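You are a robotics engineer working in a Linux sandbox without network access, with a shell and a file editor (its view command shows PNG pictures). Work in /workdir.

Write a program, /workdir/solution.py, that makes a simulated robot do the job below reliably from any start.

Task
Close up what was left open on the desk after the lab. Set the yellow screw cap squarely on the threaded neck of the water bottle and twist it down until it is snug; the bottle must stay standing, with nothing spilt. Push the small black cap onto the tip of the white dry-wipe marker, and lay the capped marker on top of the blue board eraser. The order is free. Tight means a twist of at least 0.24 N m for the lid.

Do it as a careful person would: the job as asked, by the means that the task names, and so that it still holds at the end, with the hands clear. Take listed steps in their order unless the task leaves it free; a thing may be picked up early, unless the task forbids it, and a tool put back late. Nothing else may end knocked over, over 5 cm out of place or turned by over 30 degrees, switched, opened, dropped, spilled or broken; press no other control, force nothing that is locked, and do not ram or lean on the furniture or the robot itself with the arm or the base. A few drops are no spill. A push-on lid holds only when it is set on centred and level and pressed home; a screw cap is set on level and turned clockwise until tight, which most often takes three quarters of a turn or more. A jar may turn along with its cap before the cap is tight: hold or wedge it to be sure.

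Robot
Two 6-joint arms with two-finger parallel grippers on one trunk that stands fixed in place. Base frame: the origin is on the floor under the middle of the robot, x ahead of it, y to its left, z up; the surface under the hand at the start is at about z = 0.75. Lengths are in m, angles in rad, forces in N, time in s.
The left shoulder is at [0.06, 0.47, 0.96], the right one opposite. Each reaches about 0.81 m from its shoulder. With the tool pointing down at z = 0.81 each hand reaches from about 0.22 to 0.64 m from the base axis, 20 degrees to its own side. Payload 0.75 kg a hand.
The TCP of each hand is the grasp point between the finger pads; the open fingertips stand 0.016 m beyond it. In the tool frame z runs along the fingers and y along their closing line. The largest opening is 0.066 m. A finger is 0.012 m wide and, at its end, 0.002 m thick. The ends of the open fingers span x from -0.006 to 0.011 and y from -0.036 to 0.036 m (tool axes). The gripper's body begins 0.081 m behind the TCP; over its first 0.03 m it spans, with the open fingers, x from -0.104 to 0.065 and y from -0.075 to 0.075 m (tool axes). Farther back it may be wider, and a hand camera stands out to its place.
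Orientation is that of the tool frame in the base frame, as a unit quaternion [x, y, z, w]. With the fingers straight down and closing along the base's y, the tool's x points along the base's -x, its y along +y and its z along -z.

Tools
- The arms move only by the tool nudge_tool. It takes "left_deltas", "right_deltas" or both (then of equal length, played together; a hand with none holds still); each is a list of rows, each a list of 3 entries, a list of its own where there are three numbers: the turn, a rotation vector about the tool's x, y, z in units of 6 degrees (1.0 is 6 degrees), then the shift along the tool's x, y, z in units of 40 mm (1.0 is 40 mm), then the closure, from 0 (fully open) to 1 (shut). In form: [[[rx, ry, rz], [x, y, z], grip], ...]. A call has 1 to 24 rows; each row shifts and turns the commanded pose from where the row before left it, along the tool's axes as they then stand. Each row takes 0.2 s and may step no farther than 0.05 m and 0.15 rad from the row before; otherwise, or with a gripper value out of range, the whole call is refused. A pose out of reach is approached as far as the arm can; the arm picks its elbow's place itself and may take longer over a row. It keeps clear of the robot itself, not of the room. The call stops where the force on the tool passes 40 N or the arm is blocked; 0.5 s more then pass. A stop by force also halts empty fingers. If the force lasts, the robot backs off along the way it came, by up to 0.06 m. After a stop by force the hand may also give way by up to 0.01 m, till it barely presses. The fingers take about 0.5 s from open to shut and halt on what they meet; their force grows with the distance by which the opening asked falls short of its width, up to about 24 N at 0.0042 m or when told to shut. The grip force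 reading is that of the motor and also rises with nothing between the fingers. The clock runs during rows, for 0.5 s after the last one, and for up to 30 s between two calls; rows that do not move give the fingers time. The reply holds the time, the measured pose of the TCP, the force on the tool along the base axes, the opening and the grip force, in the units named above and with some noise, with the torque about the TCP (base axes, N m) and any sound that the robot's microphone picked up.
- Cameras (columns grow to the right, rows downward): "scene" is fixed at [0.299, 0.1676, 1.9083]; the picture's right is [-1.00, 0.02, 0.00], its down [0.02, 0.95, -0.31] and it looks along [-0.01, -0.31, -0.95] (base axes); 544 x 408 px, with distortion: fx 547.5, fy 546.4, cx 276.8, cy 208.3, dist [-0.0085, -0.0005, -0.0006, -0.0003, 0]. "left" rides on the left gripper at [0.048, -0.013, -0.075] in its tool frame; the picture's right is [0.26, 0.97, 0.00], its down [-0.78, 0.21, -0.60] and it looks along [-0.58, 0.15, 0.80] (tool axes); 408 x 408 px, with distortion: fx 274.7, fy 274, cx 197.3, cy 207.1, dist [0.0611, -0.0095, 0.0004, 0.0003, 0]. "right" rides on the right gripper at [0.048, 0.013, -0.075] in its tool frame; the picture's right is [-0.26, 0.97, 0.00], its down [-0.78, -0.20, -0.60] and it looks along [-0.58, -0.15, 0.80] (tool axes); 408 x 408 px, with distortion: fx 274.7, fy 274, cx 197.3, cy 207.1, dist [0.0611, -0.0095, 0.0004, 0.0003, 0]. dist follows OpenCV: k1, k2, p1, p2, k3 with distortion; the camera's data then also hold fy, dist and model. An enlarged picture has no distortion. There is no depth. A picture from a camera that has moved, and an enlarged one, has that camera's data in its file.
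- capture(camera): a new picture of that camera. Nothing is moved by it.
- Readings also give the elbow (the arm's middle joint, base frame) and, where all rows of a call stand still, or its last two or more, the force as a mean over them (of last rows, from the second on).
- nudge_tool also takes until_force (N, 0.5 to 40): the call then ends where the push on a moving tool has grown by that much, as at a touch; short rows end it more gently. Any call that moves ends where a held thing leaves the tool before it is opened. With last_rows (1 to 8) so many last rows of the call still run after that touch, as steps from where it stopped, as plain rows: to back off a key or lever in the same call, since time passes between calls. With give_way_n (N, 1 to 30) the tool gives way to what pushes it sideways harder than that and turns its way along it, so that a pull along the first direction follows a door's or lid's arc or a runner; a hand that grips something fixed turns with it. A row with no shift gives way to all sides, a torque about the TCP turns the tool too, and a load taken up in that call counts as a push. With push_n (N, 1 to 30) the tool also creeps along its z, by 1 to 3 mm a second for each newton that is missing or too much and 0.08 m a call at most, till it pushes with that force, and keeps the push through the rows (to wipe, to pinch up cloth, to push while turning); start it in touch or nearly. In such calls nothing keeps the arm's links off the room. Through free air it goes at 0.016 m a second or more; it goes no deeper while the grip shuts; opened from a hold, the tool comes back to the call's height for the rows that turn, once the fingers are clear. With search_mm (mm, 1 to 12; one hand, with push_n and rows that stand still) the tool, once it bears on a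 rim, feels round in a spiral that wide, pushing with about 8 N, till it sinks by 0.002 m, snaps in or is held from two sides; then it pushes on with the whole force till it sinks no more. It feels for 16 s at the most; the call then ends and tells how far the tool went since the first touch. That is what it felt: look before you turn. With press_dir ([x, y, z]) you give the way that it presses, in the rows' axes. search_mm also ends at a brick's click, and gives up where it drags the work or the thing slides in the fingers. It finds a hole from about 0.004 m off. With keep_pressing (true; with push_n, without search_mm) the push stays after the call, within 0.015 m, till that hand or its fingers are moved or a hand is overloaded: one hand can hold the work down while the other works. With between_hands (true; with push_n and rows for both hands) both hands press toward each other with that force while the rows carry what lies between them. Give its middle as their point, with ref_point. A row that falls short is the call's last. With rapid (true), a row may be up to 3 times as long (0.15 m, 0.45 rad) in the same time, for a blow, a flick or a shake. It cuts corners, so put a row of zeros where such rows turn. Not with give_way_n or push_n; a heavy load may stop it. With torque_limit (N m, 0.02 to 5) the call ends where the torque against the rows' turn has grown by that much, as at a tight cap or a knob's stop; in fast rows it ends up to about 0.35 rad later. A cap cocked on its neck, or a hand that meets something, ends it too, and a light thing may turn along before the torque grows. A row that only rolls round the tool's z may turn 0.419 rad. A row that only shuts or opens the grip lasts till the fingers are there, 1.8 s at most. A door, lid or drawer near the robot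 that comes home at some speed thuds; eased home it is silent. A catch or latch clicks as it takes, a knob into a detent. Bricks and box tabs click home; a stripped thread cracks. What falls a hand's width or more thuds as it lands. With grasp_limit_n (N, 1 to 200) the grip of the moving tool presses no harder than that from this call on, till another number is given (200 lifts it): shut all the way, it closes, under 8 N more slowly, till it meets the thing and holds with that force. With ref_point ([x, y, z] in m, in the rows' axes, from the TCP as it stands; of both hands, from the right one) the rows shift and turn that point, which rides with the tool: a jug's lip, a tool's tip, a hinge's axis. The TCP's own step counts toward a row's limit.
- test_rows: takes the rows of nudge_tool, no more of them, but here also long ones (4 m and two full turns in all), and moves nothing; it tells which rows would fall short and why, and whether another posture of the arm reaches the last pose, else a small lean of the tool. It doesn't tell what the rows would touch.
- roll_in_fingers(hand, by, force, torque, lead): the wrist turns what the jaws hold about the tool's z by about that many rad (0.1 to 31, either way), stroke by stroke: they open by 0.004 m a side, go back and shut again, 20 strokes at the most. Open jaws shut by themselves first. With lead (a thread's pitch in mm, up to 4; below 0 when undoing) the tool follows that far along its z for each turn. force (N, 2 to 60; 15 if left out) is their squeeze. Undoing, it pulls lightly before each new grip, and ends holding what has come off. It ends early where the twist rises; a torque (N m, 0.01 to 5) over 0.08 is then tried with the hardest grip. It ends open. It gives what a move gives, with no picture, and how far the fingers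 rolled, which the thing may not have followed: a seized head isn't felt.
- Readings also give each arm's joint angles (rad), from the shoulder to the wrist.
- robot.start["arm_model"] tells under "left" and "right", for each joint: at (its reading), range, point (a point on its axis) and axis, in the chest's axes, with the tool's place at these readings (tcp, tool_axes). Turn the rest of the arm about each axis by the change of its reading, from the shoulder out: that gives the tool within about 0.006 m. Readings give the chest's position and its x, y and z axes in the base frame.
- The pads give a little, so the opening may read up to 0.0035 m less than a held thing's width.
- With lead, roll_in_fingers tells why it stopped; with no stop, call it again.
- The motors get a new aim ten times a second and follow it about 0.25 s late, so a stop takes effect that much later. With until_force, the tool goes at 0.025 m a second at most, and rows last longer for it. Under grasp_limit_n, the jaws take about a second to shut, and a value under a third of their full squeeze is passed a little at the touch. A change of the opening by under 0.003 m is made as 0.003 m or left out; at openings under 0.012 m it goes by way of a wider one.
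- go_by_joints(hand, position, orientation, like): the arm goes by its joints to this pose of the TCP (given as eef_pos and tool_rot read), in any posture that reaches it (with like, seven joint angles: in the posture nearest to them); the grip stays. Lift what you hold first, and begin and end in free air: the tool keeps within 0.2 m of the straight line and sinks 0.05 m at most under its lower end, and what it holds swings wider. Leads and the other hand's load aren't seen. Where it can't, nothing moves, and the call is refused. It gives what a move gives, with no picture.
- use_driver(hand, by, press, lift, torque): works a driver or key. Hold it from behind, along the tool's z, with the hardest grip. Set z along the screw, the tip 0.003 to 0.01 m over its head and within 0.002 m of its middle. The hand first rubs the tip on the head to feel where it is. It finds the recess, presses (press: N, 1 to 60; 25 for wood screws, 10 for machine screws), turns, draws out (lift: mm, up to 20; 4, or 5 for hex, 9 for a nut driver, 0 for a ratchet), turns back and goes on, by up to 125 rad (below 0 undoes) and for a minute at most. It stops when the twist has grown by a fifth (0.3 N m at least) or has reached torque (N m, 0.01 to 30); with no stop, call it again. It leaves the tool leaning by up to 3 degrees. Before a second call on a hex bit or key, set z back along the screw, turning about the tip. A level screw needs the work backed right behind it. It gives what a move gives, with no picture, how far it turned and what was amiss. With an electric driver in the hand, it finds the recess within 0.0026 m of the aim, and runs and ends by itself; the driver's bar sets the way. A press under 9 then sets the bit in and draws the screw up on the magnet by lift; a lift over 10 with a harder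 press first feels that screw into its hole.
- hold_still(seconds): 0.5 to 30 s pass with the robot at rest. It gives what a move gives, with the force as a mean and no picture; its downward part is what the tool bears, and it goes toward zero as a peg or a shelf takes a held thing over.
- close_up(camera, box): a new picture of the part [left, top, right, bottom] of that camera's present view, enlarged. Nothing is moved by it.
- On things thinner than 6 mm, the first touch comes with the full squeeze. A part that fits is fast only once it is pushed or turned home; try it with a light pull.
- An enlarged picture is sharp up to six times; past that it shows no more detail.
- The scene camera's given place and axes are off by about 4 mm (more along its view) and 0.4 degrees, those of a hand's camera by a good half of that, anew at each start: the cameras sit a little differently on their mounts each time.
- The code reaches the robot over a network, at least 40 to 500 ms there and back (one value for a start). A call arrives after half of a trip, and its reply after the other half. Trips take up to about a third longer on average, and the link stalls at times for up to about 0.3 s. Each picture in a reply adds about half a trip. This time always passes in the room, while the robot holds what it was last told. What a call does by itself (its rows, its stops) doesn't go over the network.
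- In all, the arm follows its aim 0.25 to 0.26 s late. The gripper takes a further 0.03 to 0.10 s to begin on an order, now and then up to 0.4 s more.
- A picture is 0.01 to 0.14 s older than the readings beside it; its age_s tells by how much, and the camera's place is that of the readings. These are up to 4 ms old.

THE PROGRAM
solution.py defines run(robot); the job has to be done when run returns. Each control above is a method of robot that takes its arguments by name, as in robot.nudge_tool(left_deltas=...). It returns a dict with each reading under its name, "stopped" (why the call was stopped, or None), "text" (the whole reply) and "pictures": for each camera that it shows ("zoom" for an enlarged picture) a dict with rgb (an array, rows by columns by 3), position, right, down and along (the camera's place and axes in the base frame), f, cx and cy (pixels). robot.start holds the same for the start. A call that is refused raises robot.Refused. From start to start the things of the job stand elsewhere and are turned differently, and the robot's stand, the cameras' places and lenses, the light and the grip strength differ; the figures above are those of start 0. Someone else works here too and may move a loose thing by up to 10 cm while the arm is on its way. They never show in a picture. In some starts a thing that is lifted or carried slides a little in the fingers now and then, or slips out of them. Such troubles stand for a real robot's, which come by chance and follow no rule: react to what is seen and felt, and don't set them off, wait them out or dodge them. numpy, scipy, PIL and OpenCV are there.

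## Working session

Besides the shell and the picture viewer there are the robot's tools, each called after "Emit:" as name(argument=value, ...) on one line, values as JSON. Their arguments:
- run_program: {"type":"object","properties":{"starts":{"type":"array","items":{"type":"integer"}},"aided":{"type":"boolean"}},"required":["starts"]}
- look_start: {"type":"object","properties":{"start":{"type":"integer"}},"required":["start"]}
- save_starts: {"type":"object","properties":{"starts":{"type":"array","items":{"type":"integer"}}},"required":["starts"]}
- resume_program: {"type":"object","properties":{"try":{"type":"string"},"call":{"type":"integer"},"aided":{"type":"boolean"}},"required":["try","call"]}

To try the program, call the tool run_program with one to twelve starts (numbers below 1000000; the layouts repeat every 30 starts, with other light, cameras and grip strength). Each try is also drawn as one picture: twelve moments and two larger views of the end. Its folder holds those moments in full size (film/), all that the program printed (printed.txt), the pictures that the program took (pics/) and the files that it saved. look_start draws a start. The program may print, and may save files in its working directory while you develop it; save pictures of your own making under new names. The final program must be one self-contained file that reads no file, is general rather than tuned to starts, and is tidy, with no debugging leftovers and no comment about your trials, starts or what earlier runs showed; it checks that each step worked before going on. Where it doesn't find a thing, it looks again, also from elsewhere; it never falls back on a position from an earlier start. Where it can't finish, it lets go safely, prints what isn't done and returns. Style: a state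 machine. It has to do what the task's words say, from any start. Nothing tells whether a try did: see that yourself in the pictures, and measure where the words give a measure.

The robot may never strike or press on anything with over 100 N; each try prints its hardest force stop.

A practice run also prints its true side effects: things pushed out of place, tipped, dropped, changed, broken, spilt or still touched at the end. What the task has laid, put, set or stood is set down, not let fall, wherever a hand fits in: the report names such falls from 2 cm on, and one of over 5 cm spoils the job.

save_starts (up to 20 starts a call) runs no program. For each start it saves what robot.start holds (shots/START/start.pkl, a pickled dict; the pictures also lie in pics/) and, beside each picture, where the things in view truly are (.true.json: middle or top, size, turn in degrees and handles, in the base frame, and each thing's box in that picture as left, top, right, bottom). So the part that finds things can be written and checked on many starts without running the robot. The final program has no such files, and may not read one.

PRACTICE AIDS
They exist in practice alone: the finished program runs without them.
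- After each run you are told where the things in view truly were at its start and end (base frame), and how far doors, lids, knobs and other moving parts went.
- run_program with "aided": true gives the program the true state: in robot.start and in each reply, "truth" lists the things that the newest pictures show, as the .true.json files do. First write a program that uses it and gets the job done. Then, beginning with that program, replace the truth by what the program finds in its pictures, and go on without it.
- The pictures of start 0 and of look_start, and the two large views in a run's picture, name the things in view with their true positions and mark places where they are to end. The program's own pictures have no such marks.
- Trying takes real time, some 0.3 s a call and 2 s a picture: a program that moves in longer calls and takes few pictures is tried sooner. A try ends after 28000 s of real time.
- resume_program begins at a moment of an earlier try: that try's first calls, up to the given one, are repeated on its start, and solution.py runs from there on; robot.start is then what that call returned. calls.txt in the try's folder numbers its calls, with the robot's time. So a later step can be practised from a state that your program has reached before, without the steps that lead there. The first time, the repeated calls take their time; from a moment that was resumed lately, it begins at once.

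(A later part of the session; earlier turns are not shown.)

```bash
cd /workdir && sed -n 1,700p solution.py
```

```text
"""Caps the marker and lays it on the eraser, and screws the cap onto the water bottle.

The desk's wood grain is mapped with the scene camera and tells each hand camera where it truly is.
Things are found by colour and measured by fitting their outlines. The right hand stands the marker
up, sets its cap on, presses it home and lays the marker on the eraser. It then brings the bottle
within reach of the left hand, which steadies it while the screw cap is turned tight, and carries it back.

`Job` is the state machine. A step that fails raises `Setback`; the hands then let go safely, all
things are looked for anew, and the next step is chosen from what is seen.
"""

import copy
from collections import namedtuple
from contextlib import contextmanager, suppress
from functools import lru_cache

import cv2
import numpy as np
from scipy.optimize import least_squares
from scipy.spatial import cKDTree
from scipy.spatial.transform import Rotation

MM = 0.001
DEG = np.pi / 180
DESK_Z = 0.75
UP = np.array([0.0, 0.0, 1.0])


class Setback(Exception):
    """A step did not work; the state machine looks again and decides anew."""


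# ------------------------------------------------------------------ geometry

def unit(v):
    return np.asarray(v, float) / np.linalg.norm(v)


def flat(v):
    return np.array([v[0], v[1], 0.0])


def heading(angle):
    return np.array([np.cos(angle), np.sin(angle), 0.0])


def azimuth(v):
    return float(np.arctan2(v[1], v[0]))


def rot_x(a):
    c, s = np.cos(a), np.sin(a)
    return np.array([[1, 0, 0], [0, c, -s], [0, s, c]])


def rot_y(a):
    c, s = np.cos(a), np.sin(a)
    return np.array([[c, 0, s], [0, 1, 0], [-s, 0, c]])


def rot_z(a):
    c, s = np.cos(a), np.sin(a)
    return np.array([[c, -s, 0], [s, c, 0], [0, 0, 1]])


def turn(vector):
    return cv2.Rodrigues(np.array(vector, float))[0]


def turn_of(matrix):
    return Rotation.from_matrix(matrix).as_rotvec()


def pointing(yaw, lean=0.0, roll=0.0):
    """Tool axes: fingers down, the camera looking toward `yaw`, then leant that way and rolled."""
    return rot_z(yaw) @ rot_y(-lean) @ np.diag([-1.0, 1.0, -1.0]) @ rot_z(roll)


def frame(z, y):
    """Axes with this z, and a y as near to the given one as can be."""
    x = unit(np.cross(y, z))
    return np.array([x, np.cross(unit(z), x), unit(z)]).T


def lever(offset):
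    """Turns a small shift and turn at one point into those at another point so far off."""
    return np.block([[np.eye(3), np.cross(offset, np.eye(3))], [np.zeros((3, 3)), np.eye(3)]])


class Pose:
    def __init__(self, p=(0, 0, 0), R=np.eye(3)):
        self.p, self.R = np.array(p, float), np.array(R, float)

    def __matmul__(self, other):
        return Pose(self.p + self.R @ other.p, self.R @ other.R)

    def inverse(self):
        return Pose(-self.R.T @ self.p, self.R.T)

    def place(self, points):
        return np.asarray(points) @ self.R.T + self.p

    def local(self, points):
        return (np.asarray(points) - self.p) @ self.R

    def moved(self, shift, rotation=(0, 0, 0)):
        """Shifted, and turned about its own origin, along the outer frame's axes."""
        return Pose(self.p + shift, turn(rotation) @ self.R)

    def gap_to(self, other):
        return np.r_[other.p - self.p, turn_of(other.R @ self.R.T)]

    def toward(self, other, share):
        gap = self.gap_to(other) * share
        return self.moved(gap[:3], gap[3:])

    @property
    def axis(self):
        return self.R[:, 2]


# ---------------------------------------------------------------- kinematics

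UPPER_ARM = np.array([0.05955, 0.0, 0.3])
FOREARM, HAND = 0.3, 0.1998
JOINT_LOW = np.array([-3.05, -1.81, 0.04, -3.05, -1.83, -3.05])
JOINT_HIGH = np.array([3.05, 1.22, 3.10, 3.05, 2.19, 3.05])


def chain(shoulder, q):
    """The tool's pose, and a point on each joint's axis with that axis."""
    upper = rot_z(q[0]) @ rot_y(q[1])
    elbow = shoulder + upper @ UPPER_ARM
    fore = upper @ rot_y(q[2] - np.pi / 2)
    wrist = elbow + FOREARM * fore[:, 0]
    hand = fore @ rot_x(q[3]) @ rot_y(q[4])
    tool = Pose(wrist + HAND * hand[:, 0], hand @ rot_x(q[5]) @ rot_y(np.pi / 2))
    points = np.array([shoulder, shoulder, elbow, wrist, wrist, wrist])
    axes = np.array([UP, upper[:, 1], upper[:, 1], fore[:, 0], hand[:, 1], hand[:, 0]])
    return tool, points, axes


def jacobian(shoulder, q):
    tool, points, axes = chain(shoulder, q)
    return np.hstack([np.cross(axes, tool.p - points), axes]).T


def joints_for(shoulder, tool):
    """Joint angles (elbow up, wrist bent forward) for a tool pose, or None where it is out of reach."""
    w = tool.p - HAND * tool.axis - shoulder
    upper, bend = np.linalg.norm(UPPER_ARM), np.arctan2(UPPER_ARM[0], UPPER_ARM[2])
    cosine = (w @ w - upper ** 2 - FOREARM ** 2) / (2 * upper * FOREARM)
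    if abs(cosine) >= 1:
        return None
    elbow = np.arccos(cosine)
    lift = np.arctan2(np.hypot(w[0], w[1]), w[2]) - np.arctan2(
        FOREARM * np.sin(elbow), upper + FOREARM * cosine)
    arm = [azimuth(w), lift - bend, elbow + bend]
    m = (rot_z(arm[0]) @ rot_y(lift + elbow - np.pi / 2)).T @ tool.R @ rot_y(-np.pi / 2)
    return np.array(arm + [np.arctan2(m[1, 0], -m[2, 0]), np.arccos(np.clip(m[0, 0], -1, 1)),
                           np.arctan2(m[0, 1], m[0, 2])])


# ------------------------------------------------------------------ pictures

class View:
    """An undistorted picture with the pose of its camera."""

    def __init__(self, picture):
        self.K = np.array([[picture["f"], 0, picture["cx"]],
                           [0, picture.get("fy", picture["f"]), picture["cy"]], [0, 0, 1.0]])
        self.rgb = np.ascontiguousarray(picture["rgb"])
        self.size = self.rgb.shape[1::-1]
        if "dist" in picture:
            maps = cv2.initUndistortRectifyMap(self.K, np.array(picture["dist"], float), None,
                                               self.K, self.size, cv2.CV_32FC1)
            self.rgb = cv2.remap(self.rgb, *maps, cv2.INTER_CUBIC)
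        axes = np.array([picture["right"], picture["down"], picture["along"]]).T
        self.pose = Pose(picture["position"], Rotation.from_matrix(axes).as_matrix())
        self.hidden = np.zeros(self.size[::-1], bool)
        wood = self.rgb[is_wood(self.rgb)]
        self.wood = np.median(wood, 0) if len(wood) > 500 else np.array([190.0, 145.0, 105.0])

    def project(self, points):
        d = self.pose.local(points) @ self.K.T
        return d[..., :2] / np.maximum(d[..., 2:], 1e-4)

    def rays(self, pixels):
        pixels = np.asarray(pixels, float)
        straight = np.concatenate([pixels, np.ones_like(pixels[..., :1])], -1)
        return straight @ np.linalg.inv(self.K).T @ self.pose.R.T

    def on_level(self, pixels, z=DESK_Z):
        d = self.rays(pixels)
        return self.pose.p + d * (z - self.pose.p[2]) / np.minimum(d[..., 2:], -1e-6)

    def homography(self, z=DESK_Z):
        x, y, height = self.pose.p
        return self.K @ self.pose.R.T @ np.array([[1, 0, -x], [0, 1, -y], [0, 0, z - height]])

    def pixels(self):
        return np.stack(np.meshgrid(np.arange(self.size[0]), np.arange(self.size[1])), -1)

    def pixel_size(self, point):
        return np.maximum(self.pose.local(point)[..., 2], 0.01) / self.K[0, 0]

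    def shows(self, points, margin=3):
        u = np.round(self.project(np.atleast_2d(points))).astype(int)
        inside = np.all((u >= margin) & (u < np.array(self.size) - margin), -1)
        inside[inside] = ~self.hidden[u[inside, 1], u[inside, 0]]
        return inside

    def colours(self, points):
        pixels = self.project(points).astype(np.float32)
        return cv2.remap(self.rgb, pixels[None, :, 0], pixels[None, :, 1], cv2.INTER_LINEAR)[0].astype(np.float32)

    def hide(self, points, margin):
        """Marks the outline of a convex part as hiding what lies behind it."""
        points = points[self.pose.local(points)[:, 2] > 5 * MM]
        if len(points) >= 3:
            hull = cv2.convexHull(np.clip(self.project(points), -2e4, 2e4).astype(np.int32))
            mask = cv2.fillConvexPoly(np.zeros(self.hidden.shape, np.uint8), hull, 1)
            self.hidden = self.hidden | grow(mask, 2 * margin + 1)


def shrink(mask, n):
    return cv2.erode(mask.astype(np.uint8), np.ones((n, n), np.uint8), borderValue=0) > 0


def grow(mask, n):
    return cv2.dilate(mask.astype(np.uint8), np.ones((n, n), np.uint8)) > 0


def blur(image, sigma, mask=None):
    if mask is None:
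        return cv2.GaussianBlur(image, (0, 0), sigma)
    weight = mask.astype(np.float32)
    return blur(image * weight, sigma) / (blur(weight, sigma) + 1e-4)


def channels(rgb):
    return np.moveaxis(np.asarray(rgb, np.float32), -1, 0)


def is_wood(rgb):
    r, g, b = channels(blur(rgb, 1.0))
    return (r > 60) & (r - b > 0.13 * r) & (r > 1.04 * g) & (b > 0.3 * r)


def lightness(rgb):
    return np.log(np.maximum(np.asarray(rgb, np.float32) @ np.float32([0.2, 0.45, 0.35]), 0) + 10)


def grain(shade, mask):
    detail = blur(shade, 0.8, mask) - blur(shade, 4.0, mask)
    contrast = np.sqrt(blur(detail * detail, 12, mask) + 0.004 ** 2)
    return np.clip(detail / contrast, -2.5, 2.5) * mask


class DeskMap:
    """The desk top's wood grain seen from above. It tells where a hand camera truly is."""

    CELL, ORIGIN, SIZE = 0.5 * MM, np.array([0.05, -0.7]), (1800, 2000)

    def __init__(self):
        self.to_metres = np.array([[self.CELL, 0, self.ORIGIN[0]],
                                   [0, self.CELL, self.ORIGIN[1]], [0, 0, 1]])
        self.shade = np.zeros(self.SIZE[::-1], np.float32)
        self.wood = np.zeros(self.SIZE[::-1], bool)

    def add(self, view):
        """Fills in the wood that this view shows and the map lacks."""
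        warp = view.homography() @ self.to_metres
        rays = view.rays(view.pixels())
        sharp = (DESK_Z - view.pose.p[2]) / np.minimum(rays[..., 2], -1e-6) < 1.6 * MM * view.K[0, 0]
        usable = shrink(is_wood(view.rgb) & ~view.hidden & sharp, 5).astype(np.uint8)
        wood = cv2.warpPerspective(usable, warp, self.SIZE, flags=cv2.WARP_INVERSE_MAP) > 0
        shade = cv2.warpPerspective(lightness(view.rgb), warp, self.SIZE,
                                    flags=cv2.INTER_CUBIC | cv2.WARP_INVERSE_MAP)
        coarse = blur(shade[::4, ::4].copy(), 5, wood[::4, ::4])
        new = wood & ~self.wood
        self.shade[new] = (shade - cv2.resize(coarse, self.SIZE))[new]
        self.wood |= wood

    def expected(self, view):
        """The grain as this view should show it, and where it is known."""
        warp = view.homography() @ self.to_metres
        triple = np.array([[3, 0, 1], [0, 3, 1], [0, 0, 1.0]])
        large = cv2.warpPerspective(self.shade, triple @ warp, (3 * view.size[0], 3 * view.size[1]))
        shade = cv2.resize(large, view.size, interpolation=cv2.INTER_AREA)
        known = cv2.warpPerspective(self.wood.astype(np.uint8), warp, view.size,
                                    flags=cv2.INTER_NEAREST) > 0
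        rays = view.rays(view.pixels())
        known &= rays[..., 2] < -0.25 * np.linalg.norm(rays, axis=-1)
        return grain(shade, known), known

    def match_patches(self, view, seen, wood, reach, half=18, step=14):
        """Moves the view's pose to where most patches of grain agree; gives their number."""
        expected = np.pad(self.expected(view)[0], reach)
        cover = cv2.blur(wood.astype(np.float32), (2 * half + 1,) * 2)
        pairs = []
        for y in range(half, view.size[1] - half, step):
            for x in range(half, view.size[0] - half, step):
                if cover[y, x] < 0.85:
                    continue
                patch = seen[y - half:y + half + 1, x - half:x + half + 1]
                window = expected[y - half:y + half + 2 * reach + 1, x - half:x + half + 2 * reach + 1]
                score = cv2.matchTemplate(window, patch, cv2.TM_CCORR) / ((patch * patch).sum() + 1)
                row, column = np.unravel_index(score.argmax(), score.shape)
                if score[row, column] > 0.35:
                    pairs.append((x, y, x + column - reach, y + row - reach))
        if len(pairs) < 12:
            return 0
        pairs = np.array(pairs, float)
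        pixels, points = pairs[:, :2].copy(), view.on_level(pairs[:, 2:])
        found, _, _, agreeing = cv2.solvePnPRansac(
            points, pixels, view.K, None, iterationsCount=1500, reprojectionError=2.0,
            confidence=0.9999, flags=cv2.SOLVEPNP_AP3P)
        if not found or len(agreeing) < 10:
            return 0
        pixels, points, start = pixels[agreeing.ravel()], points[agreeing.ravel()], view.pose

        def misfit(x):
            view.pose = start.moved(x[:3], x[3:])
            return np.r_[(view.project(points) - pixels).ravel(), x[:3] / 0.01, x[3:] / 0.05]

        misfit(least_squares(misfit, np.zeros(6)).x)
        return len(agreeing)

    def align(self, view, seen, wood):
        """Polishes the view's pose pixel by pixel; gives the share that matches and the pose's covariance."""
        local = view.rays(view.pixels()) @ view.pose.R
        seen_slope = np.gradient(seen)
        for _ in range(8):
            expected, known = self.expected(view)
            use = shrink(known & wood, 3)
            if use.sum() < 5000:
                break
            likeness = blur(expected * seen, 8, use) / np.sqrt(
                blur(expected ** 2, 8, use) * blur(seen ** 2, 8, use) + 1e-6)
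            x, y = local[use, 0], local[use, 1]
            nearness = local[use] @ view.pose.R[2] / (DESK_Z - view.pose.p[2])
            zero = np.zeros_like(x)
            across = np.stack([nearness, zero, -x * nearness, -x * y, 1 + x * x, -y], -1)
            along = np.stack([zero, nearness, -y * nearness, -1 - y * y, x * y, x], -1)
            first, second = (view.K[0, 0] * (gx[use, None] * across + gy[use, None] * along)
                             for gy, gx in (np.gradient(expected), seen_slope))
            weight = np.clip(likeness[use, None], 0, 1) ** 3
            normal = (first * weight).T @ second
            normal = (normal + normal.T) / 2
            if np.linalg.eigvalsh(normal)[0] <= 0:
                break
            step = np.linalg.solve(normal, ((first + second) / 2 * weight).T @ (seen - expected)[use])
            view.pose = view.pose.moved(view.pose.R @ step[:3], view.pose.R @ step[3:])
            if step @ normal @ step < 2:
                good, axes = likeness[use] > 0.6, np.kron(np.eye(2), view.pose.R)
                return good.mean() * (good.sum() > 4000), 10 * axes @ np.linalg.inv(normal) @ axes.T
        return 0.0, None

    def locate(self, view):
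        """Corrects the view's pose in place; gives its covariance, or None and leaves the pose."""
        wood = shrink(is_wood(view.rgb) & ~view.hidden, 7)
        seen, guess = grain(lightness(view.rgb), wood), view.pose
        matches = [(0.45, None, guess)]
        for reaches in ((6,), (45, 6)):
< truncated lines 366-387 >
...gb):
    return 0.5 * np.log(np.maximum(channels(rgb)[2], 0) + 10) - 2 * np.abs(redness(rgb))


def blackness(rgb):
    return -0.5 * np.log(np.maximum(channels(rgb)[0], 0) + 15)


def yellow_edge(inner, outer):
    return yellowness(inner) - yellowness(outer)


def black_edge(inner, outer):
    return blackness(inner) - blackness(outer)


def grey_edge(inner, outer):
    return redness(outer) - redness(inner)


def white_edge(inner, outer):
    """White plastic in the shade may be duller than what lies behind it; so any change of colour counts a little."""
    r, g, b = channels(np.log(np.maximum(inner, 0) + 10) - np.log(np.maximum(outer, 0) + 10))
    change = np.sqrt((0.6 * g) ** 2 + (0.7 * (r - b)) ** 2 + (1.5 * (r + b - 2 * g)) ** 2)
    pale = np.clip((whiteness(inner) - 1.5) / 0.3, 0, 1)
    return np.maximum(whiteness(inner) - whiteness(outer), pale * np.minimum(1.5 * change, 0.12 + 0.4 * change))


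def ring(radius, z, n=48):
    a = np.linspace(0, 2 * np.pi, n, endpoint=False)
    return np.stack([radius * np.cos(a), radius * np.sin(a), np.full(n, z)], -1)


def turned(*profile):
    """Points on a round body about z, from (radius, z) pairs in millimetres."""
    return np.vstack([ring(r * MM, z * MM) for r, z in profile])


class Outline:
    """The outline of a convex body, where the edge's `score` is `least` or more; `keep` picks a part of it."""

    def __init__(self, body, score, least, keep=None):
        self.body, self.score, self.least, self.keep = body, score, least, keep

    def edges(self, view, pose):
        """Points of the body that lie on the edge in this view, with the edge's normals."""
        pixels = view.project(pose.place(self.body))
        order = cv2.convexHull(pixels.astype(np.float32), returnPoints=False).ravel()
        order = np.r_[order, order[0]]
        sides = np.diff(pixels[order], axis=0)
        lengths = np.linalg.norm(sides, axis=1) + 1e-9
        ends = np.cumsum(lengths)
        at = np.linspace(0, ends[-1], int(np.clip(ends[-1] / 2.5, 24, 220)), endpoint=False)
        side = np.searchsorted(ends, at, side="right")
        share = (1 - (ends[side] - at) / lengths[side])[:, None]
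        points = self.body[order[side]] * (1 - share) + self.body[order[side + 1]] * share
        normals = np.stack([sides[side, 1], -sides[side, 0]], -1) / lengths[side, None]
        outward = np.sum(normals * (pixels[order[side]] - pixels.mean(0)), 1) > 0
        kept = slice(None) if self.keep is None else self.keep(points, pose.local(view.pose.p))
        return points[kept], np.where(outward[:, None], normals, -normals)[kept]


class Border:
    """A line around a round body, with the outer side of its edge along z (`way` 1) or against it (-1)."""

    def __init__(self, radius, z, way, score, least):
        self.body, self.way, self.score, self.least = turned((radius, z)), way, score, least

    def edges(self, view, pose):
        eye = pose.local(view.pose.p) - self.body
        outward = self.body * [1, 1, 0] / self.body[0, 0]
        points = self.body[np.sum(eye * outward, 1) > 0.45 * np.linalg.norm(eye[:, :2], axis=1)]
        pixels, around, along = (view.project(pose.place(points + step))
                                 for step in (0, 0.01 * np.cross(UP, points), self.way * 0.1 * MM * UP))
        normals = (around - pixels)[:, ::-1] * [1, -1]
        normals *= np.sign(np.sum(normals * (along - pixels), 1, keepdims=True))
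        return points, normals / (np.linalg.norm(normals, axis=1, keepdims=True) + 1e-9)


def find_edges(view, pixels, normals, score, reach, least):
    """How far along each normal the edge lies; NaN where none shows."""
    steps = np.arange(-2 * reach - 7, 2 * reach + 8) / 2
    at = (pixels[:, None] + normals[:, None] * steps[:, None]).astype(np.float32)
    colours = cv2.remap(view.rgb.astype(np.float32), at[..., 0], at[..., 1], cv2.INTER_LINEAR)
    blocked = cv2.remap(view.hidden.astype(np.uint8), at[..., 0], at[..., 1], cv2.INTER_NEAREST,
                        borderValue=1)
    fall = score((colours[:, 2:-12] + colours[:, 4:-10]) / 2, (colours[:, 10:-4] + colours[:, 12:-2]) / 2)
    fall[grow_along(blocked, 9)[:, 7:-7]] = 0
    best = np.argmax(fall * np.exp(-0.5 * (steps[7:-7] / (1.2 * reach + 1)) ** 2), axis=1)
    rows = np.arange(len(best))
    window = colours[rows[:, None], best[:, None] + np.arange(1, 14)]
    inner, outer = window[:, :2].mean(1), window[:, -2:].mean(1)
    contrast = inner - outer
    share = np.einsum("nkc,nc->nk", window - outer[:, None], contrast) / (
        np.sum(contrast ** 2, 1, keepdims=True) + 1)
    offset = steps[best + 7] + (np.clip(share, 0, 1).sum(1) - 6.5) / 2
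    return np.where(fall[rows, best] > least, offset, np.nan)


def grow_along(mask, n):
    return cv2.dilate(mask.astype(np.uint8), np.ones((1, n), np.uint8)) > 0


class Fit:
    """A fitted pose, the share of the outline in sight, and the share of that which agreed."""

    def __init__(self, pose, in_sight=0.0, agreed=0.0):
        self.pose, self.in_sight, self.agreed = pose, in_sight, agreed

    def holds(self, in_sight=0.5, agreed=0.6):
        return self.in_sight >= in_sight and self.agreed >= agreed


def fit_outline(views, parts, pose_of, spread, search):
    """Fits the pose `pose_of(x)` so that the parts' edges lie on edges in the views.

    `spread` tells how far each x may be from zero and `search` how far, in metres, an edge may
    be from its place. Blur and light make outlines swell or shrink a little; that is fitted too.
    Neighbouring edge points err alike, so the spread is given more weight against them.
    """
    spread = np.r_[spread, 0.3 * MM]
    x = np.zeros(len(spread))
    for search_share in (1.0, 0.5, 0.25, 0.0, 0.0):
        pose, found, total, in_sight = pose_of(x[:-1]), [], 0, 0
        for view in views:
            if view.pose.local(pose.p)[2] < 0.02:
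                continue
            size = view.pixel_size(pose.p)
            reach = int(np.clip(search * search_share / size, 2, 40))
            for part in parts:
                points, normals = part.edges(view, pose)
                total += len(points)
                shown = view.shows(pose.place(points)) if len(points) else np.zeros(0, bool)
                if not shown.any():
                    continue
                points, normals = points[shown], normals[shown]
                pixels = view.project(pose.place(points))
                swelling = isinstance(part, Outline) / view.pixel_size(pose.place(points))
                pixels = pixels + normals * x[-1] * swelling[:, None]
                offset = find_edges(view, pixels, normals, part.score, reach, part.least)
                ok = ~np.isnan(offset)
                in_sight += len(points)
                found.append((view, points[ok], normals[ok], pixels[ok] + normals[ok] * offset[ok, None],
                              swelling[ok], max(0.5, 0.25 * MM / size)))
        if sum(len(entry[1]) for entry in found) < 8:
            return Fit(pose)

        def distances(y):
            placed = pose_of(y[:-1])
            return np.concatenate([(np.sum((v.project(placed.place(p)) - e) * n, 1) + y[-1] * s) / noise
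                                   for v, p, n, e, s, noise in found])

        softness = 1 + 6 * search_share

        def misfit(y):
            d = distances(y)
            return np.r_[np.sign(d) * softness * np.sqrt(np.log1p((d / softness) ** 2)), 6 * y / spread]

        x = least_squares(misfit, x, x_scale=spread, max_nfev=25).x
    return Fit(pose_of(x[:-1]), in_sight / total, np.sum(np.abs(distances(x)) < 2.2) / in_sight)


# ---------------------------------------------------------------------- arms

FULL_OPENING = 0.066
LIGHT_GRIP, FULL_GRIP = 11, 200
POSE_WEIGHT = np.diag([1, 1, 1, 0.07, 0.07, 0.07])
FINGERTIP = 0.016
CAMERA_SEAT = {
    "left": Pose([0.048, -0.013, -0.075], [[0.2566, -0.7762, -0.5759], [0.9665, 0.2061, 0.1529],
                                           [0.0, -0.5958, 0.8031]]),
    "right": Pose([0.048, 0.013, -0.075], [[-0.2566, -0.7762, -0.5759], [0.9665, -0.2061, -0.1529],
                                           [0.0, -0.5958, 0.8031]]),
}
FINGER = np.array([(-72, -20, 22, 5, 26), (-46, -28, 33, 5, 26), (-10, -9, 17, 2, 13), (16, -1.3, 8.8, 0, 2)]) * MM
HAND_BOXES = np.array([(-22, 20, -75, 75, -96, -72), (20, 64, -25, 25, -90, -66), (-35, 20, -25, 25, -130, -95),
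                       (-104, -40, -25, 25, -135, -98), (-24, 24, -30, 30, -200, -130)]) * MM


def finger_shape(side, opening):
    """Points on one finger in the tool frame, from its sections (z, x from, x to, y from, y to)."""
    points = []
    for z in np.r_[-72, -59, -46, -34, -22, -10, -1, 8, 16] * MM:
        x0, x1, y0, y1 = (np.interp(z, FINGER[:, 0], FINGER[:, k]) for k in range(1, 5))
        points += [[x, side * (opening / 2 + y), z] for x in np.linspace(x0, x1, 4) for y in (y0, y1)]
    return np.array(points)


@lru_cache(maxsize=None)
def hand_shape(opening_mm):
    """Points on the hand; the room that each needs beside things, and above what it works on."""
    points = [finger_shape(side, opening_mm * MM) for side in (-1, 1)]
    for limits in HAND_BOXES.reshape(-1, 3, 2):
        steps = [np.linspace(low, high, int((high - low) / 0.016) + 2) for low, high in limits]
        grid = np.stack(np.meshgrid(*steps), -1).reshape(-1, 3)
        points.append(grid[np.any(np.isclose(grid, limits[:, 0]) | np.isclose(grid, limits[:, 1]), 1)])
    points = np.vstack(points)
    height = FINGERTIP - points[:, 2]
    return points, np.interp(height, [0, 0.08], [3 * MM, 8 * MM]), np.interp(height, [0, 0.08], [MM, 8 * MM])


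class ArmModel:
    """Learns from located pictures where the tool truly is for given joint readings.

    The unknowns are the frame's shift and turn, the joints' zero errors, their sag under the
    arm's weight, and a small error of the tool frame.
    """

    SPREAD = np.r_[[0.008] * 3, [0.008] * 3, [0.015] * 3, [0.04] * 3, 0.002, 0.002, 0.02, 0.02,
                   [0.001] * 3, [0.005] * 3]
    NOISE = np.diag(np.r_[[0.35 * MM] * 3, [0.1 * DEG] * 3] ** 2)

    def __init__(self, shoulder):
        self.shoulder = shoulder
        self.x, self.covariance = np.zeros(len(self.SPREAD)), np.diag(self.SPREAD ** 2)
        self.last_q, self.last_rest = np.zeros(6), np.zeros(6)

    def smooth(self, q, x):
        tool, points, axes = chain(self.shoulder, q)
        masses = np.array([(points[1] + points[2]) / 2, (points[2] + points[3]) / 2,
                           points[3] + 0.08 * tool.axis])
        true_q = q + x[6:12]
        for joint, first, give in zip((1, 2, 3, 4), (0, 1, 2, 2), x[12:16]):
            lever = (masses[first:] - points[joint]).sum(0)
            true_q[joint] += give * 8.0 * (lever[0] * axes[joint, 1] - lever[1] * axes[joint, 0])
        pose = chain(self.shoulder, true_q)[0] @ Pose(x[16:19], turn(x[19:22]))
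        middle, frame_turn = np.array([0.4, -0.2, DESK_Z]), turn(x[3:6])
        return Pose(middle + x[:3] + frame_turn @ (pose.p - middle), frame_turn @ pose.R)

    def tool(self, q):
        rest = self.last_rest * np.exp(-np.sum((q - self.last_q) ** 2) / 0.6 ** 2)
        return self.smooth(q, self.x).moved(rest[:3], rest[3:])

    def joints(self, tool):
        """The joint readings at which the tool truly stands at this pose, or None."""
        q = joints_for(self.shoulder, tool)
        if q is None:
            return None
        for _ in range(6):
            gap = self.tool(q).gap_to(tool)
            if np.abs(gap).max() < 1e-4:
                break
            q = q + damped_step(jacobian(self.shoulder, q), gap, 0.004)
        return q

    def learn(self, q, tool, covariance):
        """Takes in a measured tool pose, unless it contradicts all that is known."""
        expected = self.smooth(q, self.x)
        slopes = np.array([expected.gap_to(self.smooth(q, self.x + 1e-4 * e)) / 1e-4
                           for e in np.eye(len(self.x))]).T
        spread = slopes @ self.covariance @ slopes.T + self.NOISE + covariance
        surprise = expected.gap_to(tool)
        if surprise @ np.linalg.solve(spread + 60 * self.NOISE, surprise) > 40:
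            return False
        gain = self.covariance @ slopes.T @ np.linalg.inv(spread)
        self.x = self.x + gain @ surprise
        self.covariance = self.covariance - gain @ slopes @ self.covariance
        rest = self.smooth(q, self.x).gap_to(tool)
        self.last_q, self.last_rest = q, 4 * self.NOISE @ np.linalg.solve(4 * self.NOISE + covariance, rest)
        return True


def damped_step(slopes, gap, damping):
    weight = np.r_[1, 1, 1, 0.2, 0.2, 0.2]
    a = slopes * weight[:, None]
    return np.linalg.solve(a.T @ a + damping ** 2 * np.eye(6), a.T @ (gap * weight))


class Arm:
    """One arm, moved in true coordinates, with its joints' friction made up for."""

    LEAD = np.array([[-2, -33, -6, -1, -6, -4], [2, 3, 2, 4, 2, 3]]) * 1e-3
    STIFFNESS = np.array([100.0, 280.0, 240.0, 15.0, 37.0, 10.0])

    def __init__(self, robot, side, desk):
        self.robot, self.side, self.desk = robot, side, desk
        start, model = robot.start, robot.start["arm_model"][side]
        self.shoulder = np.array(start["chest position"]).round(2) + model["point"][1]
        self.signs = np.ones(6) if model["axis"][0][2] > 0 else np.array([-1, 1, 1, -1, 1, -1.0])
        self.model = ArmModel(self.shoulder)
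        self.camera, self.first_view = CAMERA_SEAT[side], View(start["pictures"][side])
        self.lead = self.LEAD.copy()
        self.closure, self.seated = 0.0, False
        self.sightings, self.doubted = [], []
        self.weight, self.heard = 0.0, ""
        self.read(start)
        self.command = self.q.copy()
        self.sent = chain(self.shoulder, self.q)[0]
        self.load = np.zeros(6)

    def read(self, reply):
        self.heard += str(reply.get("heard", ""))
        degrees = np.round(np.array(reply[self.side + "_joint angles"])[[0, 1, 3, 4, 5, 6]] / DEG, 1)
        rough = degrees * DEG * self.signs
        self.measured = Pose(reply[self.side + "_eef_pos"],
                             Rotation.from_quat(reply[self.side + "_tool_rot"]).as_matrix())
        trust = np.r_[[6.0] * 3, [0.55] * 3]
        slopes = jacobian(self.shoulder, rough) * trust[:, None]
        gap = chain(self.shoulder, rough)[0].gap_to(self.measured) * trust
        self.q = rough + np.linalg.solve(slopes.T @ slopes + np.eye(6), slopes.T @ gap)
        self.opening = reply[self.side + "_width"]
        self.twist = -np.dot(reply[self.side + "_wrist_torque"], self.measured.axis)

    @property
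    def pose(self):
        return self.model.tool(self.q)

    def rows_to(self, commands):
        rows = []
        for q in commands:
            goal = chain(self.shoulder, q)[0]
            gap = self.sent.gap_to(goal)
            count = int(max(np.linalg.norm(gap[:3]) / 0.048, np.linalg.norm(gap[3:]) / 0.145)) + 1
            for left in range(count, 0, -1):
```

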